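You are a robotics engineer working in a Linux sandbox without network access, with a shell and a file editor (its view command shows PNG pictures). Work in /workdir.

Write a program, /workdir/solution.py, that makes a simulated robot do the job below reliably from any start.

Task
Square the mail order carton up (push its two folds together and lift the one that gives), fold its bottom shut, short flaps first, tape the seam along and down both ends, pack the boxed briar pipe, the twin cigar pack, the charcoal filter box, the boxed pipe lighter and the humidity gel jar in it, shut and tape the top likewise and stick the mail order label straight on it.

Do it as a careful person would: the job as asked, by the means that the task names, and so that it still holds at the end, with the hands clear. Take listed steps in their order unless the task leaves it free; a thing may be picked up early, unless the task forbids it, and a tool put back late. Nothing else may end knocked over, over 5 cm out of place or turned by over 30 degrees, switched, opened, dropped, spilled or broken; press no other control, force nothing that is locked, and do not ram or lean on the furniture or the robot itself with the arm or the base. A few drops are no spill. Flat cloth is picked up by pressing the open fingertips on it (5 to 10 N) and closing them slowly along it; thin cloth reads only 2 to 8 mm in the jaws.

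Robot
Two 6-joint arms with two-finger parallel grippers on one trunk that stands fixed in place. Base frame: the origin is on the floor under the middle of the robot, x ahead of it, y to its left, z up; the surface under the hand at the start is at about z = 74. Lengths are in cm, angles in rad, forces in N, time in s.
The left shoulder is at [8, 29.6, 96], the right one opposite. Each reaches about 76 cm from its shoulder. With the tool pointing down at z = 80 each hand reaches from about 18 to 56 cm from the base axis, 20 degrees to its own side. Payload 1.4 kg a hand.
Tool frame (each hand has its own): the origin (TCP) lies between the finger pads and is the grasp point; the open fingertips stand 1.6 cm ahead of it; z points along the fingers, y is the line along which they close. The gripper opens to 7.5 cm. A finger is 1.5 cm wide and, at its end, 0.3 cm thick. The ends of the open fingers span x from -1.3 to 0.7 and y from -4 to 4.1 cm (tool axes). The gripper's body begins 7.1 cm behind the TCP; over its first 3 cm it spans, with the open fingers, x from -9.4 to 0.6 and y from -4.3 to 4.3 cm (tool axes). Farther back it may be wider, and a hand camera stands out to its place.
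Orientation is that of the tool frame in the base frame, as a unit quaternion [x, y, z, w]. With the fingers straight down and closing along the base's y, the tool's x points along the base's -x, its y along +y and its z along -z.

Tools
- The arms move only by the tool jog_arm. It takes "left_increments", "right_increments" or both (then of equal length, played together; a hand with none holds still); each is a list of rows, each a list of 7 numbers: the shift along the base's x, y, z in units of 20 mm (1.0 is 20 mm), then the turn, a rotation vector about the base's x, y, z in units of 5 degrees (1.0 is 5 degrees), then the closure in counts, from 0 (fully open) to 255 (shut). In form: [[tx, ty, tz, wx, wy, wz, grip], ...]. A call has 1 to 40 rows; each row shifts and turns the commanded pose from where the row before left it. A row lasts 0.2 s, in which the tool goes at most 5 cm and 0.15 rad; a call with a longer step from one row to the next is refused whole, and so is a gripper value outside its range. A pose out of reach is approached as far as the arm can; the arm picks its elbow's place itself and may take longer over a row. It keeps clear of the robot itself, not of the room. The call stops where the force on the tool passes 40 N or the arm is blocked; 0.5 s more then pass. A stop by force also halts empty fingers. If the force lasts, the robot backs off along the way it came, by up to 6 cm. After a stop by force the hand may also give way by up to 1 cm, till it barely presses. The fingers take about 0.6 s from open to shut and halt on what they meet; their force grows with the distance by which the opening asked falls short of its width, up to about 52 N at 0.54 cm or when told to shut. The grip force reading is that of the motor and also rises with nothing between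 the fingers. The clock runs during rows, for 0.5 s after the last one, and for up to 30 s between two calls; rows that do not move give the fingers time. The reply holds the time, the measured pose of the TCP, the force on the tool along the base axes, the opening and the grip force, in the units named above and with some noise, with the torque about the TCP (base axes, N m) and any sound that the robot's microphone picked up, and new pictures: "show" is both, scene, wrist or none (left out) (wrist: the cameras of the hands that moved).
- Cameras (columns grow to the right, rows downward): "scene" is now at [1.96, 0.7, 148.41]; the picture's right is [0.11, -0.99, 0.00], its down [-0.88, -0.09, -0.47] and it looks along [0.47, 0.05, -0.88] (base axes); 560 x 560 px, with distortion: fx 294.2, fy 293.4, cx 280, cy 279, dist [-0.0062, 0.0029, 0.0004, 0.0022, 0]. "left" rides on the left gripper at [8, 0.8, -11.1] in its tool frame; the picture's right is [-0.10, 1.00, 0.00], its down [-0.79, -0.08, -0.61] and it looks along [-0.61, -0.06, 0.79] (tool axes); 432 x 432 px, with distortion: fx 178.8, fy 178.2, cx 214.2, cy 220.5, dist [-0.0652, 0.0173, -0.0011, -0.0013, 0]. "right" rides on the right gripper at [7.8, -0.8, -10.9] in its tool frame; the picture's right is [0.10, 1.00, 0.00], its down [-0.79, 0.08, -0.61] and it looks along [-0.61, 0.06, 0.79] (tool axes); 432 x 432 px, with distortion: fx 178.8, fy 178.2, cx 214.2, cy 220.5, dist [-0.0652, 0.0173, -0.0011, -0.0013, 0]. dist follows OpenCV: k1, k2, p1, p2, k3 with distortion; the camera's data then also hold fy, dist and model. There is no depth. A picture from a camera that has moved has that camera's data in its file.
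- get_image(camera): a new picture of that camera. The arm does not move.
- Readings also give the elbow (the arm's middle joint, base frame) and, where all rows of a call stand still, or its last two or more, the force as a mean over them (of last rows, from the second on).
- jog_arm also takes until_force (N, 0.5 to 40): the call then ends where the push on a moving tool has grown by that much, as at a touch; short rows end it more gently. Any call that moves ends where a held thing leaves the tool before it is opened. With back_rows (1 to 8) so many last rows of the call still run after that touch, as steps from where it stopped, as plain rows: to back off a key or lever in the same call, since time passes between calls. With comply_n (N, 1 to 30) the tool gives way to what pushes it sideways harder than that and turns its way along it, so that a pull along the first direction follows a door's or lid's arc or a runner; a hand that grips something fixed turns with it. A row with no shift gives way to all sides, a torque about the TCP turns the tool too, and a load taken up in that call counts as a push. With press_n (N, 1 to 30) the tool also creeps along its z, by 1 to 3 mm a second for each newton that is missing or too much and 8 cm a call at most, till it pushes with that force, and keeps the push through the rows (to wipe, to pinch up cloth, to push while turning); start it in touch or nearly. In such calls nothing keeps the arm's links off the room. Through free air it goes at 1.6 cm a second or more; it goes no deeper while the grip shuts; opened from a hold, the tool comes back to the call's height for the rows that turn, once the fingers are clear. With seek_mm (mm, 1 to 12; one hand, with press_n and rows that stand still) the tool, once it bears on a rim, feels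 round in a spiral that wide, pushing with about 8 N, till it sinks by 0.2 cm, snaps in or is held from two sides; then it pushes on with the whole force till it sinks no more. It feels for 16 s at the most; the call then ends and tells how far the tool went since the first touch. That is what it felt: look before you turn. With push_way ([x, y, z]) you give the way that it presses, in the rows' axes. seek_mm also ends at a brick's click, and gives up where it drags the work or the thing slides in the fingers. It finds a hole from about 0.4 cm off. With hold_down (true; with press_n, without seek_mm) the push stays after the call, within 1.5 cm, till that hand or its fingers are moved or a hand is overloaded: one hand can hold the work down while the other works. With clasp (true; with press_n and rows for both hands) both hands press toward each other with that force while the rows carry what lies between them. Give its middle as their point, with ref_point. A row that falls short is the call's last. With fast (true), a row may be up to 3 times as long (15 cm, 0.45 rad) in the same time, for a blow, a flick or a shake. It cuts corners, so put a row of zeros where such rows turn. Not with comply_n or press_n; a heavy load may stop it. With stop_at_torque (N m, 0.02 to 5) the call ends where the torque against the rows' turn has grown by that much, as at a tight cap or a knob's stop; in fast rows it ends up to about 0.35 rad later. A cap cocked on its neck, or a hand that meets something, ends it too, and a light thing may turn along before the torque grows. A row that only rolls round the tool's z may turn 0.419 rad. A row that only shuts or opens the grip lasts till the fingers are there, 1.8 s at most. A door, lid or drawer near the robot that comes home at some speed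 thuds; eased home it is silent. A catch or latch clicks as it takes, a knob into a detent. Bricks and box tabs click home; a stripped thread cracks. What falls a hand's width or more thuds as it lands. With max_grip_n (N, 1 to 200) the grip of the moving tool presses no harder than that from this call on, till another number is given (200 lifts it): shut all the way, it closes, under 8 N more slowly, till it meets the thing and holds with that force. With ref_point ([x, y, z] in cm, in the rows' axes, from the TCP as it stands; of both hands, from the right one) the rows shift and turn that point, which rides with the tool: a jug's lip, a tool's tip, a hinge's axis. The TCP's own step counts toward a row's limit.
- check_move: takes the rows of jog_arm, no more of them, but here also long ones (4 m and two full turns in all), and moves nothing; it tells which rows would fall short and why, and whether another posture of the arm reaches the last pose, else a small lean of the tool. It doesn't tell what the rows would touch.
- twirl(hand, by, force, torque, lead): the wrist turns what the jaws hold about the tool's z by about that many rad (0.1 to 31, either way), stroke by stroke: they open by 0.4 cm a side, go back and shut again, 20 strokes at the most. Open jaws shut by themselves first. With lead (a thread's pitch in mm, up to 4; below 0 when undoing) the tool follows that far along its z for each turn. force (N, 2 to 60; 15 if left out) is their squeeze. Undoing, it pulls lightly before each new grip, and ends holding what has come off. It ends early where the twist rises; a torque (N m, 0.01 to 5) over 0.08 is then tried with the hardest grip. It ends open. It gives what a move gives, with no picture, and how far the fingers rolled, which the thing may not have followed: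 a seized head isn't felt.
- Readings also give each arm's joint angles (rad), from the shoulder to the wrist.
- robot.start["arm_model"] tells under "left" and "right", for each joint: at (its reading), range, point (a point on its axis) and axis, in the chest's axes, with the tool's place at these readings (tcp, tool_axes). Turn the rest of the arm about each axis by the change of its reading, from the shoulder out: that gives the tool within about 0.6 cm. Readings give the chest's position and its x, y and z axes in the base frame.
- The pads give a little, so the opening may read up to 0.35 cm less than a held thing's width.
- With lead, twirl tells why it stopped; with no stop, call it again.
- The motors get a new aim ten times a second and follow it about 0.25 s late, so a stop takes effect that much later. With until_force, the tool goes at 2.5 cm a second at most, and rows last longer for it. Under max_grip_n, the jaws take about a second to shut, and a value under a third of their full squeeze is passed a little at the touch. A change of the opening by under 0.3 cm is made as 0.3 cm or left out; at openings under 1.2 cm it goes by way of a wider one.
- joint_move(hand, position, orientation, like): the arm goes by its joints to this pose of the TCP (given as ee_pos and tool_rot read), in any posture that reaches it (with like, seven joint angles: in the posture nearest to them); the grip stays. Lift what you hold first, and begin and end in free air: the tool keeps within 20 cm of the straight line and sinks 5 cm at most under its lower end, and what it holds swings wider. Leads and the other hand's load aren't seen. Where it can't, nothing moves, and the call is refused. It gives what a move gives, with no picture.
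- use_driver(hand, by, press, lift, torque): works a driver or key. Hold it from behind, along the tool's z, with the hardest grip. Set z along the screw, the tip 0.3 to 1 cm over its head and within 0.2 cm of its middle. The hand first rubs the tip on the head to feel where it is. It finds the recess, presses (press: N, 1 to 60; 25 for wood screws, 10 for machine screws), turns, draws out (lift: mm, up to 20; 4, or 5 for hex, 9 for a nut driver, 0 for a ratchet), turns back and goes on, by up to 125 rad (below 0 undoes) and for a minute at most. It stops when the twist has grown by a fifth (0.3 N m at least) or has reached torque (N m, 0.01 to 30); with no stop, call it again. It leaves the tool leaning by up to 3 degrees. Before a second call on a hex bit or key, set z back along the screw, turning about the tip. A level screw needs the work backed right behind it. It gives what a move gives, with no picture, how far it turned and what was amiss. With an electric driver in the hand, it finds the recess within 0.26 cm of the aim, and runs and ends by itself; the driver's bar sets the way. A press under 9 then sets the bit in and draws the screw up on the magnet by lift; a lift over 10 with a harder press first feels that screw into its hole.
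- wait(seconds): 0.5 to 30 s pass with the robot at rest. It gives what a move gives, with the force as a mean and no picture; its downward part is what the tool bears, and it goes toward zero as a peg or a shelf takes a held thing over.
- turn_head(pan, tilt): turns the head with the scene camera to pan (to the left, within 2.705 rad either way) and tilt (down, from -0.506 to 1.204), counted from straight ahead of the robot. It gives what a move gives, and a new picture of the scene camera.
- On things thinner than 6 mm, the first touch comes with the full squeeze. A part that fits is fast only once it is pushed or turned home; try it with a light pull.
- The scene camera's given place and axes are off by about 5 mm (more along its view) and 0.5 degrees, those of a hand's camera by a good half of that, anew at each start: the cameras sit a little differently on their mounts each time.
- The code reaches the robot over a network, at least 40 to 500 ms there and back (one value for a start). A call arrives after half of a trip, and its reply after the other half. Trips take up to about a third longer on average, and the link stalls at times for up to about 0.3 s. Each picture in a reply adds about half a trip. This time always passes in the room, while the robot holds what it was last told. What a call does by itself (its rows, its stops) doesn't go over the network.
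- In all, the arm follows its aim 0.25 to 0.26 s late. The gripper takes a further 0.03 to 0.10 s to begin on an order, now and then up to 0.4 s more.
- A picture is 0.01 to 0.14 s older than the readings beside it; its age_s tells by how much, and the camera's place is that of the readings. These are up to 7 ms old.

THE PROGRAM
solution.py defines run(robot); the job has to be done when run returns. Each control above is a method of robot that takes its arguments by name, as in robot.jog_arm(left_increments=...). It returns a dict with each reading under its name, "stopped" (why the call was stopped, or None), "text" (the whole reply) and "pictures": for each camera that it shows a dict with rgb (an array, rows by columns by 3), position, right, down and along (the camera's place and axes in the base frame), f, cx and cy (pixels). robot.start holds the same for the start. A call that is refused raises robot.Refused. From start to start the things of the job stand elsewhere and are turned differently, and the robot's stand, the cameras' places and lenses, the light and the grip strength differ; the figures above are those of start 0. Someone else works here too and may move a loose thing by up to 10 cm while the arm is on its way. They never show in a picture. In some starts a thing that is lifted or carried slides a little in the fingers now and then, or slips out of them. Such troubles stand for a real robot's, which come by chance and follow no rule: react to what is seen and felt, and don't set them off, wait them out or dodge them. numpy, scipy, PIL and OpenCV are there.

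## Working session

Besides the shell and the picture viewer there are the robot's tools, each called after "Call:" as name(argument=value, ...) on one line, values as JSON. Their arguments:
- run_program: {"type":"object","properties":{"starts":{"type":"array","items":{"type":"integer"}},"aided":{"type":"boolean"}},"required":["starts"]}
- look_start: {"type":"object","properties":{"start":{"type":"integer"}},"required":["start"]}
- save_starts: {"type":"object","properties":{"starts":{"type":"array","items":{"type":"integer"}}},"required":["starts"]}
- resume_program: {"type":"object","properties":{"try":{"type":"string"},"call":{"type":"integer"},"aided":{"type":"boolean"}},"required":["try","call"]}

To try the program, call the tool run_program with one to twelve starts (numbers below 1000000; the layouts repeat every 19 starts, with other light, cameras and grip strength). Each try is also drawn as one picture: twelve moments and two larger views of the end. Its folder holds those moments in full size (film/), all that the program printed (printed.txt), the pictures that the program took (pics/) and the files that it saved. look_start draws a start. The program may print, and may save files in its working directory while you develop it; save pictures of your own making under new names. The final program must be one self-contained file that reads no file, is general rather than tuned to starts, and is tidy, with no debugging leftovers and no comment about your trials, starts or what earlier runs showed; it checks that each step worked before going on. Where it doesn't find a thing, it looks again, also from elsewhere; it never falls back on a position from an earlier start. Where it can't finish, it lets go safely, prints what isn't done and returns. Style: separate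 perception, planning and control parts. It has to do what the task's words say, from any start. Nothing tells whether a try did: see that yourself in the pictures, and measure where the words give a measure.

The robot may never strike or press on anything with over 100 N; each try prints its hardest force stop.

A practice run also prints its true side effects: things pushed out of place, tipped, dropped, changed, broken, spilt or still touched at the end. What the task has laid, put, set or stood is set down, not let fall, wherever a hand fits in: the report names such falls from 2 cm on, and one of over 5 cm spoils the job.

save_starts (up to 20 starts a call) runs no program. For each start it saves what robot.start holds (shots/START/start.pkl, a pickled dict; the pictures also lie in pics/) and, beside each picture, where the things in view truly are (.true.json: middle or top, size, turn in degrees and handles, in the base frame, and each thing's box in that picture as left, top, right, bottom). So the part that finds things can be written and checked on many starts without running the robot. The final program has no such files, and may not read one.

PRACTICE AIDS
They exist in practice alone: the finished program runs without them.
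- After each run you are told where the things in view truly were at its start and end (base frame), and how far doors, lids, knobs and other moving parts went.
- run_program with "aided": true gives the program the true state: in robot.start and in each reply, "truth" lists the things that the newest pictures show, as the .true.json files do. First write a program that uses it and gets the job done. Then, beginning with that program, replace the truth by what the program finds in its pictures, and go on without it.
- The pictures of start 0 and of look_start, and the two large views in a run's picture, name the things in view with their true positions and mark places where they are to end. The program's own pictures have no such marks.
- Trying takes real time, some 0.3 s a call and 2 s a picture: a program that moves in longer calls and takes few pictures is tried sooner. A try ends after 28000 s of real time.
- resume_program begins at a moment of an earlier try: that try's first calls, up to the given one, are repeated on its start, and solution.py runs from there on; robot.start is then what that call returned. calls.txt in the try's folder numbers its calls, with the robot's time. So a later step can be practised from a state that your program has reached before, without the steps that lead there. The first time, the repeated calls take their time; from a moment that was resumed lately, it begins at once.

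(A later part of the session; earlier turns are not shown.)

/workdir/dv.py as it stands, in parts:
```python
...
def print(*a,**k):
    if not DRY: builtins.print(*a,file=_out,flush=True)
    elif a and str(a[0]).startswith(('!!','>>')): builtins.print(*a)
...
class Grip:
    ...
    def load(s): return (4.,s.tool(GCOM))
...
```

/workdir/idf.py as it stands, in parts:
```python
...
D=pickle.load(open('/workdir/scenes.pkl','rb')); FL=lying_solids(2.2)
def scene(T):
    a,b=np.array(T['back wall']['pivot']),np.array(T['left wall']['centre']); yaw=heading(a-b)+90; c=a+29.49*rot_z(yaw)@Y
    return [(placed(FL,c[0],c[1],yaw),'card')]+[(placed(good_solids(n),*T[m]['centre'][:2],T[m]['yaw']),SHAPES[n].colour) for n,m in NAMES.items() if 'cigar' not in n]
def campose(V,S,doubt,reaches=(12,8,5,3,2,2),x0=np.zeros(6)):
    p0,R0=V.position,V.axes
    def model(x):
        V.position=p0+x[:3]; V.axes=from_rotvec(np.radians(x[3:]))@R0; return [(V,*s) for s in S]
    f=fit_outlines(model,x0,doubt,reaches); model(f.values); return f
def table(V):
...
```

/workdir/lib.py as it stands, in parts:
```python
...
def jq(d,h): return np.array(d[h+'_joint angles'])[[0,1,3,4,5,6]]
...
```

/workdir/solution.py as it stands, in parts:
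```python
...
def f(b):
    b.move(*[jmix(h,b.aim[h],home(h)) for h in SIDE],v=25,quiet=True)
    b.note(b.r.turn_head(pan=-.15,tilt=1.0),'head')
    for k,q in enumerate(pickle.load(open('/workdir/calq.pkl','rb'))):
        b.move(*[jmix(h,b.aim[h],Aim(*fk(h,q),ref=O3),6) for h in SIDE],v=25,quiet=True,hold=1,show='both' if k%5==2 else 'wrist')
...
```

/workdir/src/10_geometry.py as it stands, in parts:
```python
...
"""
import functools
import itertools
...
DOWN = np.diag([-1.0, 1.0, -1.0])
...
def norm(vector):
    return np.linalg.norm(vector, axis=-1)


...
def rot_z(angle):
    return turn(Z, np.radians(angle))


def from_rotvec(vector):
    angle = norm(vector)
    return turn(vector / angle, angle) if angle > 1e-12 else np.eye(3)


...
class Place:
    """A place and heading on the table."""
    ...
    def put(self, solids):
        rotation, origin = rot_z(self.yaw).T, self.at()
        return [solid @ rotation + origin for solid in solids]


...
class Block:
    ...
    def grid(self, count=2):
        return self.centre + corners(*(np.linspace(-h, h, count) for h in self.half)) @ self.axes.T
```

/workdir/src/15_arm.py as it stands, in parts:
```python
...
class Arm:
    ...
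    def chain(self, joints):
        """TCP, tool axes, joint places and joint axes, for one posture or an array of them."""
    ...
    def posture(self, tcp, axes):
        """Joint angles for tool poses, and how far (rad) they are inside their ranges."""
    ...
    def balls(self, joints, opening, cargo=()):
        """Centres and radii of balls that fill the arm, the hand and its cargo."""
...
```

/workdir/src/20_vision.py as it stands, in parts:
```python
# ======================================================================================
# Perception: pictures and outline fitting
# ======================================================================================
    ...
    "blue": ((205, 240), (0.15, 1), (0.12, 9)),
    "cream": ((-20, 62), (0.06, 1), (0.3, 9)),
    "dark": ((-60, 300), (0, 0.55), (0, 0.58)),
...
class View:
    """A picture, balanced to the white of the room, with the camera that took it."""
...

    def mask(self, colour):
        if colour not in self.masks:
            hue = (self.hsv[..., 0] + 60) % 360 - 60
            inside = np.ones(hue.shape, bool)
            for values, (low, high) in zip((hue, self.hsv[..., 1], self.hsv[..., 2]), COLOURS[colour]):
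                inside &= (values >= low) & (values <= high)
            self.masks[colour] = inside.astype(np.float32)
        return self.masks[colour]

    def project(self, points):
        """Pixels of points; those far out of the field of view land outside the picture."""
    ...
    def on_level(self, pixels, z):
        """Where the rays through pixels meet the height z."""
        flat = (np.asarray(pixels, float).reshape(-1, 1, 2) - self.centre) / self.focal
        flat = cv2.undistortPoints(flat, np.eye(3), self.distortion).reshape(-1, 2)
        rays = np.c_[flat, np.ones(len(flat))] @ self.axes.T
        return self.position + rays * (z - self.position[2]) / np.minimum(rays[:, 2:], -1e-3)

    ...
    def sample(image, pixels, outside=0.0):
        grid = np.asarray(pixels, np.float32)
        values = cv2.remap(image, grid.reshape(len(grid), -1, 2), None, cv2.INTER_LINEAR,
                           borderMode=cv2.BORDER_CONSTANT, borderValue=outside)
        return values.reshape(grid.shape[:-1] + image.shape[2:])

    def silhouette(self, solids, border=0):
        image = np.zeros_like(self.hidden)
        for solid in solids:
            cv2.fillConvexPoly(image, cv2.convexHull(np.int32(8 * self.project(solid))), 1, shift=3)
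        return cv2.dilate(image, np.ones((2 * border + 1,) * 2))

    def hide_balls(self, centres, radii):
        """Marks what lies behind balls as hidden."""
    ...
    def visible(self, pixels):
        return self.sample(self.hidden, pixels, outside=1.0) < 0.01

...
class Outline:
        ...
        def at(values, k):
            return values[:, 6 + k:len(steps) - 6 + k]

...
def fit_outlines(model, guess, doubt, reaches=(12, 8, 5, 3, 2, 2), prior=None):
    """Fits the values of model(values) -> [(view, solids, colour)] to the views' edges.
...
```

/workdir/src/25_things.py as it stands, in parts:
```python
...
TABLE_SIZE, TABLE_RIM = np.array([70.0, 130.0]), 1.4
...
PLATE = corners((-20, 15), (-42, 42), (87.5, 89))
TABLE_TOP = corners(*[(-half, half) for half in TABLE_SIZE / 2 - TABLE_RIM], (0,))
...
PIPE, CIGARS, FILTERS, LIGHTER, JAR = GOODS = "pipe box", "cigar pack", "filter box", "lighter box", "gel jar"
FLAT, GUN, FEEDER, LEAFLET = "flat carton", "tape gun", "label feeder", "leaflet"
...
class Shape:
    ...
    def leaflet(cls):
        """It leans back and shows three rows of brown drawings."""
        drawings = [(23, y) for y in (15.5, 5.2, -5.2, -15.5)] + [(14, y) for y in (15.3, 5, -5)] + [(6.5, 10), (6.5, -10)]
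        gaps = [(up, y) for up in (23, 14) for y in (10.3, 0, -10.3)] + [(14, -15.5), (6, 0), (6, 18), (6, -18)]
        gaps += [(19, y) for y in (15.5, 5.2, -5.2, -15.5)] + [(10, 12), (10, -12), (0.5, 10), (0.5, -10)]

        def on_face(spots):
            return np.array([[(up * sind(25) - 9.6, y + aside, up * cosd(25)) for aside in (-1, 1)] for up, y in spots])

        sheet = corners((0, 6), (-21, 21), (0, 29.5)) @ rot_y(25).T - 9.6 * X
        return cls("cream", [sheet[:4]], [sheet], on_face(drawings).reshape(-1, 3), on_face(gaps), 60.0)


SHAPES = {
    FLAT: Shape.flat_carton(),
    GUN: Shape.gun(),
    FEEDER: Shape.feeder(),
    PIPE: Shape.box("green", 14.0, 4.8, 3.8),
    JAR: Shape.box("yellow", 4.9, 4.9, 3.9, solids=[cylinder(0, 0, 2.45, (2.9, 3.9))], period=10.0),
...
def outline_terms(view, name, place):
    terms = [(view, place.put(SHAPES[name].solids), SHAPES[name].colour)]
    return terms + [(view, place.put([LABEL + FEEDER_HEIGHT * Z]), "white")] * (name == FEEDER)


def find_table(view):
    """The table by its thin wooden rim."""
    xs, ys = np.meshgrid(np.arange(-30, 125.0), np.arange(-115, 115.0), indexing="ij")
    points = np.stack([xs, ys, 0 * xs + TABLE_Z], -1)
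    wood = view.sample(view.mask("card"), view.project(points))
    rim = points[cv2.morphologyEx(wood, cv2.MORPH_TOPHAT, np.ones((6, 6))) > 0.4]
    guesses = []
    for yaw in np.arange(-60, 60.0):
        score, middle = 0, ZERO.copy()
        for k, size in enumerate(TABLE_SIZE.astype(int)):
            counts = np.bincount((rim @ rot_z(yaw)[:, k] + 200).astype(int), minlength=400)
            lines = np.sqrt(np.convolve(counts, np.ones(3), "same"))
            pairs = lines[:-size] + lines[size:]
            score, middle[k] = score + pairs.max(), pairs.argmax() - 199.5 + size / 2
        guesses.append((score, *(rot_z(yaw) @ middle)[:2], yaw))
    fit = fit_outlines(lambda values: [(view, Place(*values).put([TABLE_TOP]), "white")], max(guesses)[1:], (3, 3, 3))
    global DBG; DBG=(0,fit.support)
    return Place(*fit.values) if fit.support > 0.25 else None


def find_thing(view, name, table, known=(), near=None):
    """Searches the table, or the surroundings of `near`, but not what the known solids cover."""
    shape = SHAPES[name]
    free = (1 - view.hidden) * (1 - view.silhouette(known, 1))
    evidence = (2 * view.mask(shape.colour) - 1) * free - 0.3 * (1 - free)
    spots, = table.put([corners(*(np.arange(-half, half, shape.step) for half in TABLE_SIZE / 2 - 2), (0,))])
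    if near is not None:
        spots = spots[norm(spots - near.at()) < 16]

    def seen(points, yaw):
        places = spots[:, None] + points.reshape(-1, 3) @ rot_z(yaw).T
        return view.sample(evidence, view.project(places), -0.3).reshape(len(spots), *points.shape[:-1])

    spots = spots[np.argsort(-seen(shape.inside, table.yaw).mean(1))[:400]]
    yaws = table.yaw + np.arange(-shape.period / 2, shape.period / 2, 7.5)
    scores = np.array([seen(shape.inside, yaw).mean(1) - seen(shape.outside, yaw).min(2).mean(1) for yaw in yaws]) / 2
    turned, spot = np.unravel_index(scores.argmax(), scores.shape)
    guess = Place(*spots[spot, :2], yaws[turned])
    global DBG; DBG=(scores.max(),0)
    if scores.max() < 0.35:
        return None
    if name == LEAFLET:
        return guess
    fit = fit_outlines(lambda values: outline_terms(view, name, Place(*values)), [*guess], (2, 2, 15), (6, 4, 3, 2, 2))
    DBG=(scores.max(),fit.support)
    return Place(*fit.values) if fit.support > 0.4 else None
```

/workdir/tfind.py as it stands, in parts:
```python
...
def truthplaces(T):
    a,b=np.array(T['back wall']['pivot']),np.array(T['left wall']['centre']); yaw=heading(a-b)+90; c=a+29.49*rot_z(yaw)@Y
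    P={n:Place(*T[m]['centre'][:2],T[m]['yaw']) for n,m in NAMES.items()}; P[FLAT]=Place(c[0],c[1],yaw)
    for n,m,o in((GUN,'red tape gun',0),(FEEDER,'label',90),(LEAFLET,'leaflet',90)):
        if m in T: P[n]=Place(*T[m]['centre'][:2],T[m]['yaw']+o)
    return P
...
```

```bash
cd /workdir && python - <<'E'
s=open('src/20_vision.py').read()
s=s.replace('(0.06, 1), (0.3, 9)','(0.06, 0.6), (0.3, 9)')
s=s.replace('''    def mask(self, colour):''','''    def seen_from(self, position, axes):
        other = copy.copy(self)
        other.position, other.axes = position, axes
        return other

    def mask(self, colour):''')
open('src/20_vision.py','w').write(s)
s=open('src/10_geometry.py').read()
s=s.replace('import functools','import copy\nimport functools'); open('src/10_geometry.py','w').write(s)
s=open('src/25_things.py').read()
s=s.replace("on_face(gaps), 60.0)","on_face(gaps), 45.0)")
s=s.replace('''            pairs = lines[:-size] + lines[size:]
''','''            between = np.convolve(counts, np.ones(size + 5), "same")[size // 2:-size // 2]
            pairs = lines[:-size] + lines[size:] + 0.3 * np.sqrt(between)
''')
open('src/25_things.py','w').write(s)
E
cat > src/30_calibration.py <<'E'
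# ======================================================================================
# Perception: calibration of the cameras and arms
# ======================================================================================

HEAD_DOUBT = (0.5, 0.5, 0.9, 0.5, 0.5, 0.5)
JOINT_DOUBT, SHIFT_DOUBT, MOUNT_DOUBT = (0.2, 0.25, 0.25, 2.5, 2.5, 2.5), (0.1,) * 3, (0.25, 0.25, 0.4, 0.28, 0.28, 0.28)
ARM_DOUBT = JOINT_DOUBT + SHIFT_DOUBT + MOUNT_DOUBT


def corrected(view, errors):
    """The view with its camera shifted and turned, both in the camera's own axes."""
    return view.seen_from(view.position + view.axes @ errors[:3], view.axes @ from_rotvec(np.radians(errors[3:])))


@functools.lru_cache(maxsize=None)
def middle_postures(hand):
    arm = Arm(hand)
    joints, _ = arm.posture(arm.shoulder + rot_z(np.array([-30, 0, 30])) @ (36, 0, -11), np.array([DOWN] * 3))
    return joints, arm.chain(joints)[0].mean(0)


def calibrated_arm(hand, errors):
    """The readings are right on average in the middle of the arm's range; the wrist is off."""
    offsets = np.radians(errors[:6] + 0.31 * errors[4] * np.eye(6)[0])
    joints, middle = middle_postures(hand)
    return Arm(hand, offsets, middle - Arm(hand).chain(joints + offsets)[0].mean(0) + errors[6:9])


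@dataclass
class Sight:
    """A picture of a hand's camera, with the joint readings that go with it."""
    hand: str
    view: View
    joints: np.ndarray

    def corrected(self, errors):
        arm = calibrated_arm(self.hand, errors)
        read_tcp, read_axes, _, _ = Arm(self.hand).chain(self.joints)
        tcp, axes, _, _ = arm.chain(self.joints + arm.offsets)
        change = axes @ read_axes.T
        view = self.view.seen_from(tcp + change @ (self.view.position - read_tcp), change @ self.view.axes)
        return corrected(view, errors[9:])


def calibrate(scene, sights, places):
    """Finds the errors that make all cameras agree about where the things lie.

    Gives the errors by camera, or None if the views could not be matched.
    """
    def terms(view, spots):
        shown = [name for name in spots if view.visible(view.project(spots[name].at()[None])).all() or name == FLAT]
        return [term for name in shown for term in outline_terms(view, name, spots[name])]

    def hand_terms(hand, errors, spots):
        return [term for sight in sights if sight.hand == hand for term in terms(sight.corrected(errors), spots)]

    def all_terms(values):
        spots = {name: Place(*spot) for name, spot in zip(places, values[36:].reshape(-1, 3))}
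        return (terms(corrected(scene, values[:6]), spots) + hand_terms(LEFT, values[6:21], spots)
                + hand_terms(RIGHT, values[21:36], spots))

    loose = JOINT_DOUBT + (0.7,) * 3
    rough = [fit_outlines(lambda values: hand_terms(hand, np.r_[values, np.zeros(6)], places),
                          np.zeros(9), loose, (30, 22, 15, 10, 7, 5)) for hand in SIDE]
    spots = np.ravel([[*place] for place in places.values()])
    guess = np.r_[np.zeros(6), rough[0].values, np.zeros(6), rough[1].values, np.zeros(6), spots]
    fit = fit_outlines(all_terms, guess, HEAD_DOUBT + ARM_DOUBT * 2 + (3, 3, 5) * len(places), (5, 4, 3, 2),
                       prior=np.r_[np.zeros(36), spots])
    if min(part.support for part in rough) < 0.15 or fit.support < 0.45:
        return None
    return {"scene": fit.values[:6], LEFT: fit.values[6:21], RIGHT: fit.values[21:36], 'dbg':(fit,rough)}


E
cat > tcal.py <<'E'
from tfind import *; import sys
O=[o for o in pickle.load(open('wr.pkl','rb')) if o['k']>=10 and o['sup']>.52 and o['spread'][:3].max()<.25]
def masked(pic,d):
    V=View(pic); V.hidden=V.silhouette([PLATE],3) if V.position[2]>140 else V.hidden
    for h in SIDE: c,r=Arm(h).balls(jq(d,h),7.5); V.hide_balls(c,r*1.15+.6)
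    return V
sel=eval(sys.argv[1]); E=[]
for k in range(10,19):
    L=pickle.load(open(f'runs/056_start{k}/log.pkl','rb')); V=masked(L[2]['pictures']['scene'],L[2]); tb=find_table(V); known=[]; P={}
    for n in SHAPES:
        p=find_thing(V,n,tb,known)
        if p: known+=p.put(SHAPES[n].solids); P[n]=p
    t0=time.time(); T=truthplaces(D[k]['T'])
    c=calibrate(V,[Sight(h,masked(L[3+i]['pictures'][h],L[3+i]),jq(L[3+i],h)) for i in sel for h in SIDE],{n:P[n] for n in P if n in(FLAT,PIPE,FILTERS,LIGHTER,JAR)})
    if c is None: print(k,'fail'); continue
    V2=corrected(V,c['scene']); V3=copy.copy(V); campose(V3,scene(D[k]['T']),[.5,.5,.7,.5,.5,.5]); out=[]
    for h in SIDE:
        e=[]
        for o in O:
            if (o['k'],o['h'])==(k,h):
                W=Sight(h,V.seen_from(o['p0'],o['R0']),o['q']).corrected(c[h]); t,R,_,_=Arm(h).chain(o['q']); lev=o['R0'].T@(t+1.6*R[:,2]-o['p0'])
                e.append(o['p']+o['R']@lev-W.position-W.axes@lev)
        out+=[np.median(e,0),np.median(norm(e-np.median(e,0))).round(2)]; E.append(np.median(e,0))
    p=T[FLAT].at(0,-8); se=p-V2.on_level(V3.project(p),74)[0]; E[-1]=E[-1]-se; E[-2]=E[-2]-se
    print(k,len(P),se,*out,np.array([f.support for f in(c['dbg'][0],*c['dbg'][1])]),round(time.time()-t0,1))
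print(sel,np.sqrt(np.mean(np.square(E),0)))
E
python tcal.py "(4,8)" & python tcal.py "(4,6,8)" | tail -1; wait
```

```text
10 9 [-0.1  0.   0. ] [-0.2 -0.  -0.1] 0.36 [-0.1 -0.2 -0. ] 0.21 [0.8 0.6 0.9] 1.8
11 9 [-0.3 -0.1  0. ] [-0.   0.1  0.1] 0.17 [-0.1 -0.2  0. ] 0.27 [0.9 0.7 0.9] 2.2
12 9 [-0.  -0.1 -0. ] [-0. -0.  0.] 0.16 [-0.  -0.1  0. ] 0.16 [0.9 0.8 0.9] 1.7
13 9 [0. 0. 0.] [-0.1  0.1  0. ] 0.19 [-0.  -0.1  0. ] 0.24 [0.9 0.9 0.8] 2.1
14 9 [ 0.  -0.2  0. ] [ 0.  -0.1 -0.1] 0.19 [-0.2 -0.2 -0. ] 0.28 [0.9 0.7 0.9] 2.0
15 9 [ 0.5 -0.1 -0. ] [ 0.1 -0.1 -0.3] 0.2 [-0.3 -0.2  0.6] 0.53 [0.8 0.6 0.8] 1.9
16 9 [-0.1  0.1  0. ] [0.1 0.2 0. ] 0.18 [-0.1  0.1 -0. ] 0.15 [0.9 0.8 0.8] 2.0
16 9 [-0.1  0.1  0. ] [0.1 0.1 0. ] 0.15 [-0.1  0.1 -0. ] 0.13 [0.9 0.8 0.6] 2.4Traceback (most recent call last):
  File "/workdir/tcal.py", line 11, in <module>
    p=find_thing(V,n,tb,known)
  File "/workdir/src/25_things.py", line 154, in find_thing
    spots, = table.put([corners(*(np.arange(-half, half, shape.step) for half in TABLE_SIZE / 2 - 2), (0,))])
             ^^^^^^^^^
AttributeError: 'NoneType' object has no attribute 'put'
Traceback (most recent call last):
  File "/workdir/tcal.py", line 11, in <module>
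    p=find_thing(V,n,tb,known)
  File "/workdir/src/25_things.py", line 154, in find_thing
    spots, = table.put([corners(*(np.arange(-half, half, shape.step) for half in TABLE_SIZE / 2 - 2), (0,))])
             ^^^^^^^^^
AttributeError: 'NoneType' object has no attribute 'put'
```

```bash
cd /workdir && cat > t2.py <<'E'
from tfind import *
V=View(D[17]['pic']); V.hidden=V.silhouette([PLATE],3)
print(table(V)[0]); print(find_table(V),lib.DBG)
xs, ys = np.meshgrid(np.arange(125,-30,-1.), np.arange(115, -115.0,-1), indexing="ij"); P=np.stack([xs,ys,0*xs+74],-1); w=V.sample(V.mask('card'),V.project(P))
grid([cv2.resize(np.dstack([x*255]*3).astype(np.uint8),None,fx=2,fy=2) for x in(w,cv2.morphologyEx(w, cv2.MORPH_TOPHAT, np.ones((6, 6)))>.4,V.sample(V.mask('white'),V.project(P)))],3)
E
python t2.py
```

```text
Fit(values=array([ 34.73, -35.78, -32.47,  67.34, 128.55]), support=np.float64(0.7027027027027027), spread=array([1.04, 1.62, 0.14, 0.2 , 3.84]))
None (0, np.float64(0.0859375))
(310, 1380, 3)
```

View /workdir/v/a.png

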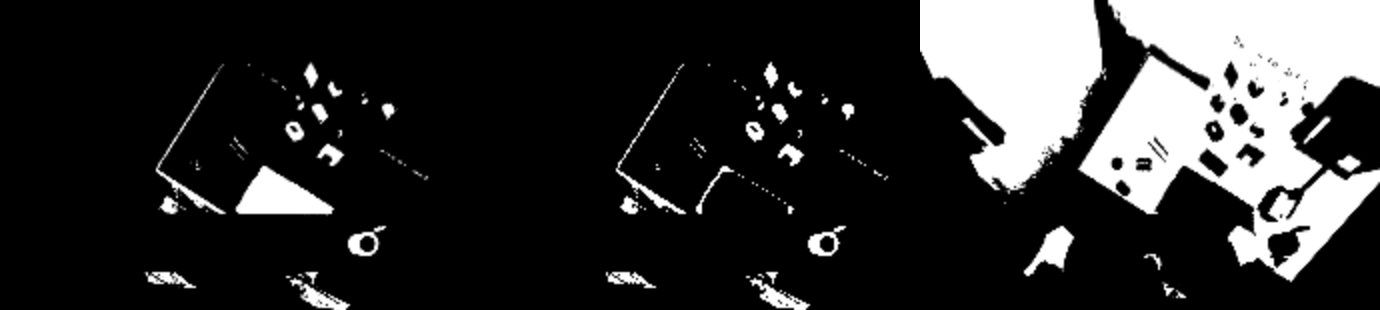

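```bash
cd /workdir && python - <<'E'
s=open('src/25_things.py').read()
old=s[s.index('def find_table'):s.index('def find_thing')]
new='''def find_table(view):
    """The table by its white top and its thin wooden rim."""
    def boxed(image, grow):
        return cv2.boxFilter(image, -1, tuple(int(size) + grow for size in TABLE_SIZE[::-1]), normalize=False,
                             borderType=cv2.BORDER_CONSTANT)

    xs, ys = np.meshgrid(np.arange(-20, 125.0), np.arange(-125, 125.0), indexing="ij")
    guesses = []
    for yaw in np.arange(-60, 60, 1.5):
        points = np.stack([xs, ys, 0 * xs + TABLE_Z], -1) @ rot_z(yaw).T
        pixels = view.project(points)
        wood, white = (view.sample(view.mask(colour) * (1 - view.hidden), pixels) for colour in ("cream", "white"))
        rim = cv2.morphologyEx(wood, cv2.MORPH_TOPHAT, np.ones((5, 5))) * cv2.dilate(white, np.ones((5, 5)))
        scores = boxed(rim, 3) - boxed(rim, -5) + 0.03 * boxed(white, -3)
        guesses.append((scores.max(), *points.reshape(-1, 3)[scores.argmax(), :2], yaw))
    fit = fit_outlines(lambda values: [(view, Place(*values).put([TABLE_TOP]), "white")], max(guesses)[1:], (3, 3, 3))
    global DBG; DBG=(0,fit.support)
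    return Place(*fit.values) if fit.support > 0.35 else None


'''
open('src/25_things.py','w').write(s.replace(old,new))
E
python tfind.py | cut -c1-8,128-170 | paste - - ; python tcal.py "(4,8)" | tail -3 & python tcal.py "(4,6,8)" | tail -3; wait; python tcal.py "(4,7,14)" | tail -1 & python tcal.py "(1,6,8)" | tail -1; wait;  python tcal.py "(4,6,8,13)" | tail -1 & python tcal.py "(0,4,8,10)" | tail -1; wait
```

```text
['flat c	 0 0.78  0.0   0.7 1.1
 1 0.78  0.1   0.3 1.1	 2 0.67 2   0.0 1.1
 3 0.69  0.1   0.2 1.1	 4 0.82 0.1  -0.1 1.1
 5 0.81  0.2  -0.2 1.1	 6 0.86 0.1  -0.1 1.1
 7 0.86  0.2   0.1 1.1	 8 0.73 0.1  -0.6 1.2
 9 0.80 0.1  -0.5 1.1	10 0.74 8 0.0  -0.5 1.1
11 0.78 6 0.3  -0.0 1.0	12 0.82 .1   0.1 1.0
13 0.82 0.1  -0.2 1.1	14 0.85 0.1  -0.2 1.0
15 0.74 8 0.1  -0.5 1.0	16 0.81  0.1   1.3 1.1
17 0.79 .1  -0.2 1.0	18 0.82 0.1   0.2 1.0
15 9 [ 0.5 -0.1  0. ] [ 0.1 -0.1 -0.3] 0.2 [-0.3 -0.2  0.6] 0.53 [0.8 0.7 0.8] 2.1
16 9 [-0.1  0.1  0. ] [0.1 0.2 0. ] 0.18 [-0.1  0.1 -0. ] 0.15 [0.9 0.8 0.8] 2.0
17 8 [-0.   0.1  0. ] [-0.1  0.1  0.1] 0.19 [-0.2  0.   0.1] 0.2 [0.8 0.8 0.7] 2.0
17 8 [-0.1  0.   0. ] [-0.1  0.   0.1] 0.16 [-0.2  0.   0.1] 0.16 [0.9 0.8 0.8] 2.2
18 9 [ 0.1 -0.1  0. ] [-0.1 -0.1  0. ] 0.2 [-0.1 -0.  -0. ] 0.2 [0.8 0.7 0.7] 2.4
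(4, 6, 8) [0.2 0.1 0.1]
11 9 [-0.4  0.   0. ] [-0.1  0.1  0. ] 0.2 [-0.1 -0.2 -0. ] 0.29 [0.8 0.7 0.8] 2.7
(1, 6, 8) [0.1 0.1 0.2]
17 8 [0. 0. 0.] [-0.1 -0.1  0. ] 0.19 [-0.1  0.1  0.1] 0.15 [0.8 0.7 0.7] 3.3
(0, 4, 8, 10) [0.1 0.1 0.1]Traceback (most recent call last):
  File "/workdir/tcal.py", line 14, in <module>
    c=calibrate(V,[Sight(h,masked(L[3+i]['pictures'][h],L[3+i]),jq(L[3+i],h)) for i in sel for h in SIDE],{n:P[n] for n in P if n in(FLAT,PIPE,FILTERS,LIGHTER,JAR)})
  File "/workdir/src/30_calibration.py", line 63, in calibrate
    rough = [fit_outlines(lambda values: hand_terms(hand, np.r_[values, np.zeros(6)], places),
             ~~~~~~~~~~~~^^^^^^^^^^^^^^^^^^^^^^^^^^^^^^^^^^^^^^^^^^^^^^^^^^^^^^^^^^^^^^^^^^^^^
                          np.zeros(9), loose, (30, 22, 15, 10, 7, 5)) for hand in SIDE]
                          ^^^^^^^^^^^^^^^^^^^^^^^^^^^^^^^^^^^^^^^^^^^
  File "/workdir/src/20_vision.py", line 217, in fit_outlines
    hits = (np.abs(misses(values)) < 1.2).sum()
                   ~~~~~~^^^^^^^^
  File "/workdir/src/20_vision.py", line 207, in misses
    return np.concatenate([line.misses(*term[:2]) for line, term in zip(outlines, model(trial))])
                           ~~~~~~~~~~~^^^^^^^^^^^
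  File "/workdir/src/20_vision.py", line 186, in misses
    return ((self.pixels(view, solids) - self.targets) * self.normals).sum(1)
             ~~~~~~~~~~~^^^^^^^^^^^^^^
  File "/workdir/src/20_vision.py", line 156, in pixels
    return view.project(vertices[self.first] * (1 - part) + vertices[self.second] * part)
                        ~~~~~~~~^^^^^^^^^^^^
IndexError: index 8 is out of bounds for axis 0 with size 8
Traceback (most recent call last):
  File "/workdir/tcal.py", line 14, in <module>
    c=calibrate(V,[Sight(h,masked(L[3+i]['pictures'][h],L[3+i]),jq(L[3+i],h)) for i in sel for h in SIDE],{n:P[n] for n in P if n in(FLAT,PIPE,FILTERS,LIGHTER,JAR)})
  File "/workdir/src/30_calibration.py", line 63, in calibrate
    rough = [fit_outlines(lambda values: hand_terms(hand, np.r_[values, np.zeros(6)], places),
             ~~~~~~~~~~~~^^^^^^^^^^^^^^^^^^^^^^^^^^^^^^^^^^^^^^^^^^^^^^^^^^^^^^^^^^^^^^^^^^^^^
  File "/workdir/src/20_vision.py", line 217, in fit_outlines
    hits = (np.abs(misses(values)) < 1.2).sum()
                   ~~~~~~^^^^^^^^
  File "/workdir/src/20_vision.py", line 207, in misses
    return np.concatenate([line.misses(*term[:2]) for line, term in zip(outlines, model(trial))])
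                           ~~~~~~~~~~~^^^^^^^^^^^
  File "/workdir/src/20_vision.py", line 186, in misses
    return ((self.pixels(view, solids) - self.targets) * self.normals).sum(1)
             ~~~~~~~~~~~^^^^^^^^^^^^^^
  File "/workdir/src/20_vision.py", line 156, in pixels
    return view.project(vertices[self.first] * (1 - part) + vertices[self.second] * part)
                        ~~~~~~~~^^^^^^^^^^^^
IndexError: index 9 is out of bounds for axis 0 with size 8
Traceback (most recent call last):
  File "/workdir/tcal.py", line 14, in <module>
    c=calibrate(V,[Sight(h,masked(L[3+i]['pictures'][h],L[3+i]),jq(L[3+i],h)) for i in sel for h in SIDE],{n:P[n] for n in P if n in(FLAT,PIPE,FILTERS,LIGHTER,JAR)})
  File "/workdir/src/30_calibration.py", line 67, in calibrate
    fit = fit_outlines(all_terms, guess, HEAD_DOUBT + ARM_DOUBT * 2 + (3, 3, 5) * len(places), (5, 4, 3, 2),
  File "/workdir/src/20_vision.py", line 210, in fit_outlines
    slopes = np.stack([(misses(values + step) - miss) / 1e-3 for step in 1e-3 * np.diag(doubt)], 1)
                        ~~~~~~^^^^^^^^^^^^^^^
  File "/workdir/src/20_vision.py", line 207, in misses
    return np.concatenate([line.misses(*term[:2]) for line, term in zip(outlines, model(trial))])
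                           ~~~~~~~~~~~^^^^^^^^^^^
  File "/workdir/src/20_vision.py", line 186, in misses
    return ((self.pixels(view, solids) - self.targets) * self.normals).sum(1)
             ~~~~~~~~~~~^^^^^^^^^^^^^^
  File "/workdir/src/20_vision.py", line 156, in pixels
    return view.project(vertices[self.first] * (1 - part) + vertices[self.second] * part)
                        ~~~~~~~~^^^^^^^^^^^^
IndexError: index 8 is out of bounds for axis 0 with size 8
```

```bash
cd /workdir && python - <<'E'
s=open('src/30_calibration.py').read()
old=s[s.index('    def terms(view, spots):'):s.index('    loose = ')]
new='''    def shown(view):
        return [name for name in places if name == FLAT or view.visible(view.project(places[name].at()[None])).all()]

    def terms(view, names, spots):
        return [term for name in names for term in outline_terms(view, name, spots[name])]

    def hand_terms(hand, errors, spots):
        return [term for sight in sights if sight.hand == hand
                for term in terms(sight.corrected(errors), shown(sight.view), spots)]

    def all_terms(values):
        spots = {name: Place(*spot) for name, spot in zip(places, values[36:].reshape(-1, 3))}
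        return (terms(corrected(scene, values[:6]), places, spots) + hand_terms(LEFT, values[6:21], spots)
                + hand_terms(RIGHT, values[21:36], spots))

'''
open('src/30_calibration.py','w').write(s.replace(old,new))
E
python tcal.py "(4,8)" | tail -1 & python tcal.py "(4,6,8,0)" | tail -1; wait;  python tcal.py "(4,6,8,13)" | tail -1 & python tcal.py "(4,7,14)" | tail -1; wait
cat > t2.py <<'E'
from lib import *
Q=np.array(pickle.load(open('calq.pkl','rb')))
for k in range(10,19):
    L=pickle.load(open(f'runs/056_start{k}/log.pkl','rb')); o=[]
    for h in SIDE:
        e=np.degrees(Q-[jq(d,h) for d in L[3:]])[1:]; s=np.sign(np.diff(Q,axis=0)); m=np.median(e*s,0); o+=[m,np.median(e-m*s,0) if h==LEFT else np.std(e-m*s,0)]
    print(k,*[' '.join(f'{x:5.2f}' for x in v)+' |' for v in o])
E
python t2.py
```

```text
(4, 8) [0.2 0.1 0.2]
(4, 6, 8, 0) [0.1 0.1 0.1]
(4, 7, 14) [0.2 0.1 0. ]
(4, 6, 8, 13) [0.2 0.1 0.2]
10  0.23  0.48  0.39  0.34  0.51  0.24 | -0.02  0.09 -0.10 -0.07 -0.04  0.09 |  0.31  0.42  0.40  0.19  0.53  0.34 |  0.16  0.24  0.32  0.32  0.17  0.23 |
11  0.15  0.40  0.46  0.42  0.47  0.19 |  0.02  0.29 -0.41  0.02 -0.14  0.17 |  0.18  0.60  0.47  0.21  0.36  0.32 |  0.21  0.20  0.32  0.34  0.21  0.24 |
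12  0.19  0.61  0.20  0.16  0.50  0.28 |  0.19  0.24 -0.24  0.14  0.01  0.17 |  0.35  0.43  0.35  0.37  0.41  0.47 |  0.18  0.26  0.40  0.42  0.17  0.24 |
13  0.14  0.32  0.23  0.32  0.45  0.33 | -0.02  0.14 -0.24  0.10 -0.09  0.05 |  0.10  0.40  0.27  0.21  0.50  0.47 |  0.17  0.23  0.27  0.23  0.17  0.23 |
14  0.20  0.49  0.50  0.21  0.41  0.25 |  0.10 -0.00 -0.17  0.05  0.02  0.11 |  0.25  0.41  0.30  0.23  0.39  0.25 |  0.26  0.19  0.27  0.29  0.15  0.27 |
15  0.14  0.47  0.33  0.39  0.48  0.25 | -0.11  0.11 -0.33  0.18 -0.07 -0.03 |  0.18  0.59  0.37  0.24  0.50  0.12 |  0.21  0.19  0.35  0.36  0.16  0.31 |
16  0.09  0.65  0.43  0.23  0.37  0.33 | -0.00  0.17 -0.27  0.13 -0.07  0.09 |  0.04  0.53  0.34  0.15  0.51  0.31 |  0.30  0.28  0.36  0.36  0.20  0.38 |
17  0.16  0.38  0.42  0.18  0.51  0.20 |  0.02  0.19 -0.33  0.19 -0.02  0.06 |  0.21  0.55  0.33  0.21  0.42  0.26 |  0.21  0.31  0.27  0.35  0.15  0.31 |
18  0.20  0.45  0.40  0.35  0.45  0.34 | -0.00  0.16 -0.05  0.03 -0.07  0.08 |  0.20  0.49  0.31  0.17  0.39  0.41 |  0.29  0.25  0.45  0.43  0.18  0.21 |
```

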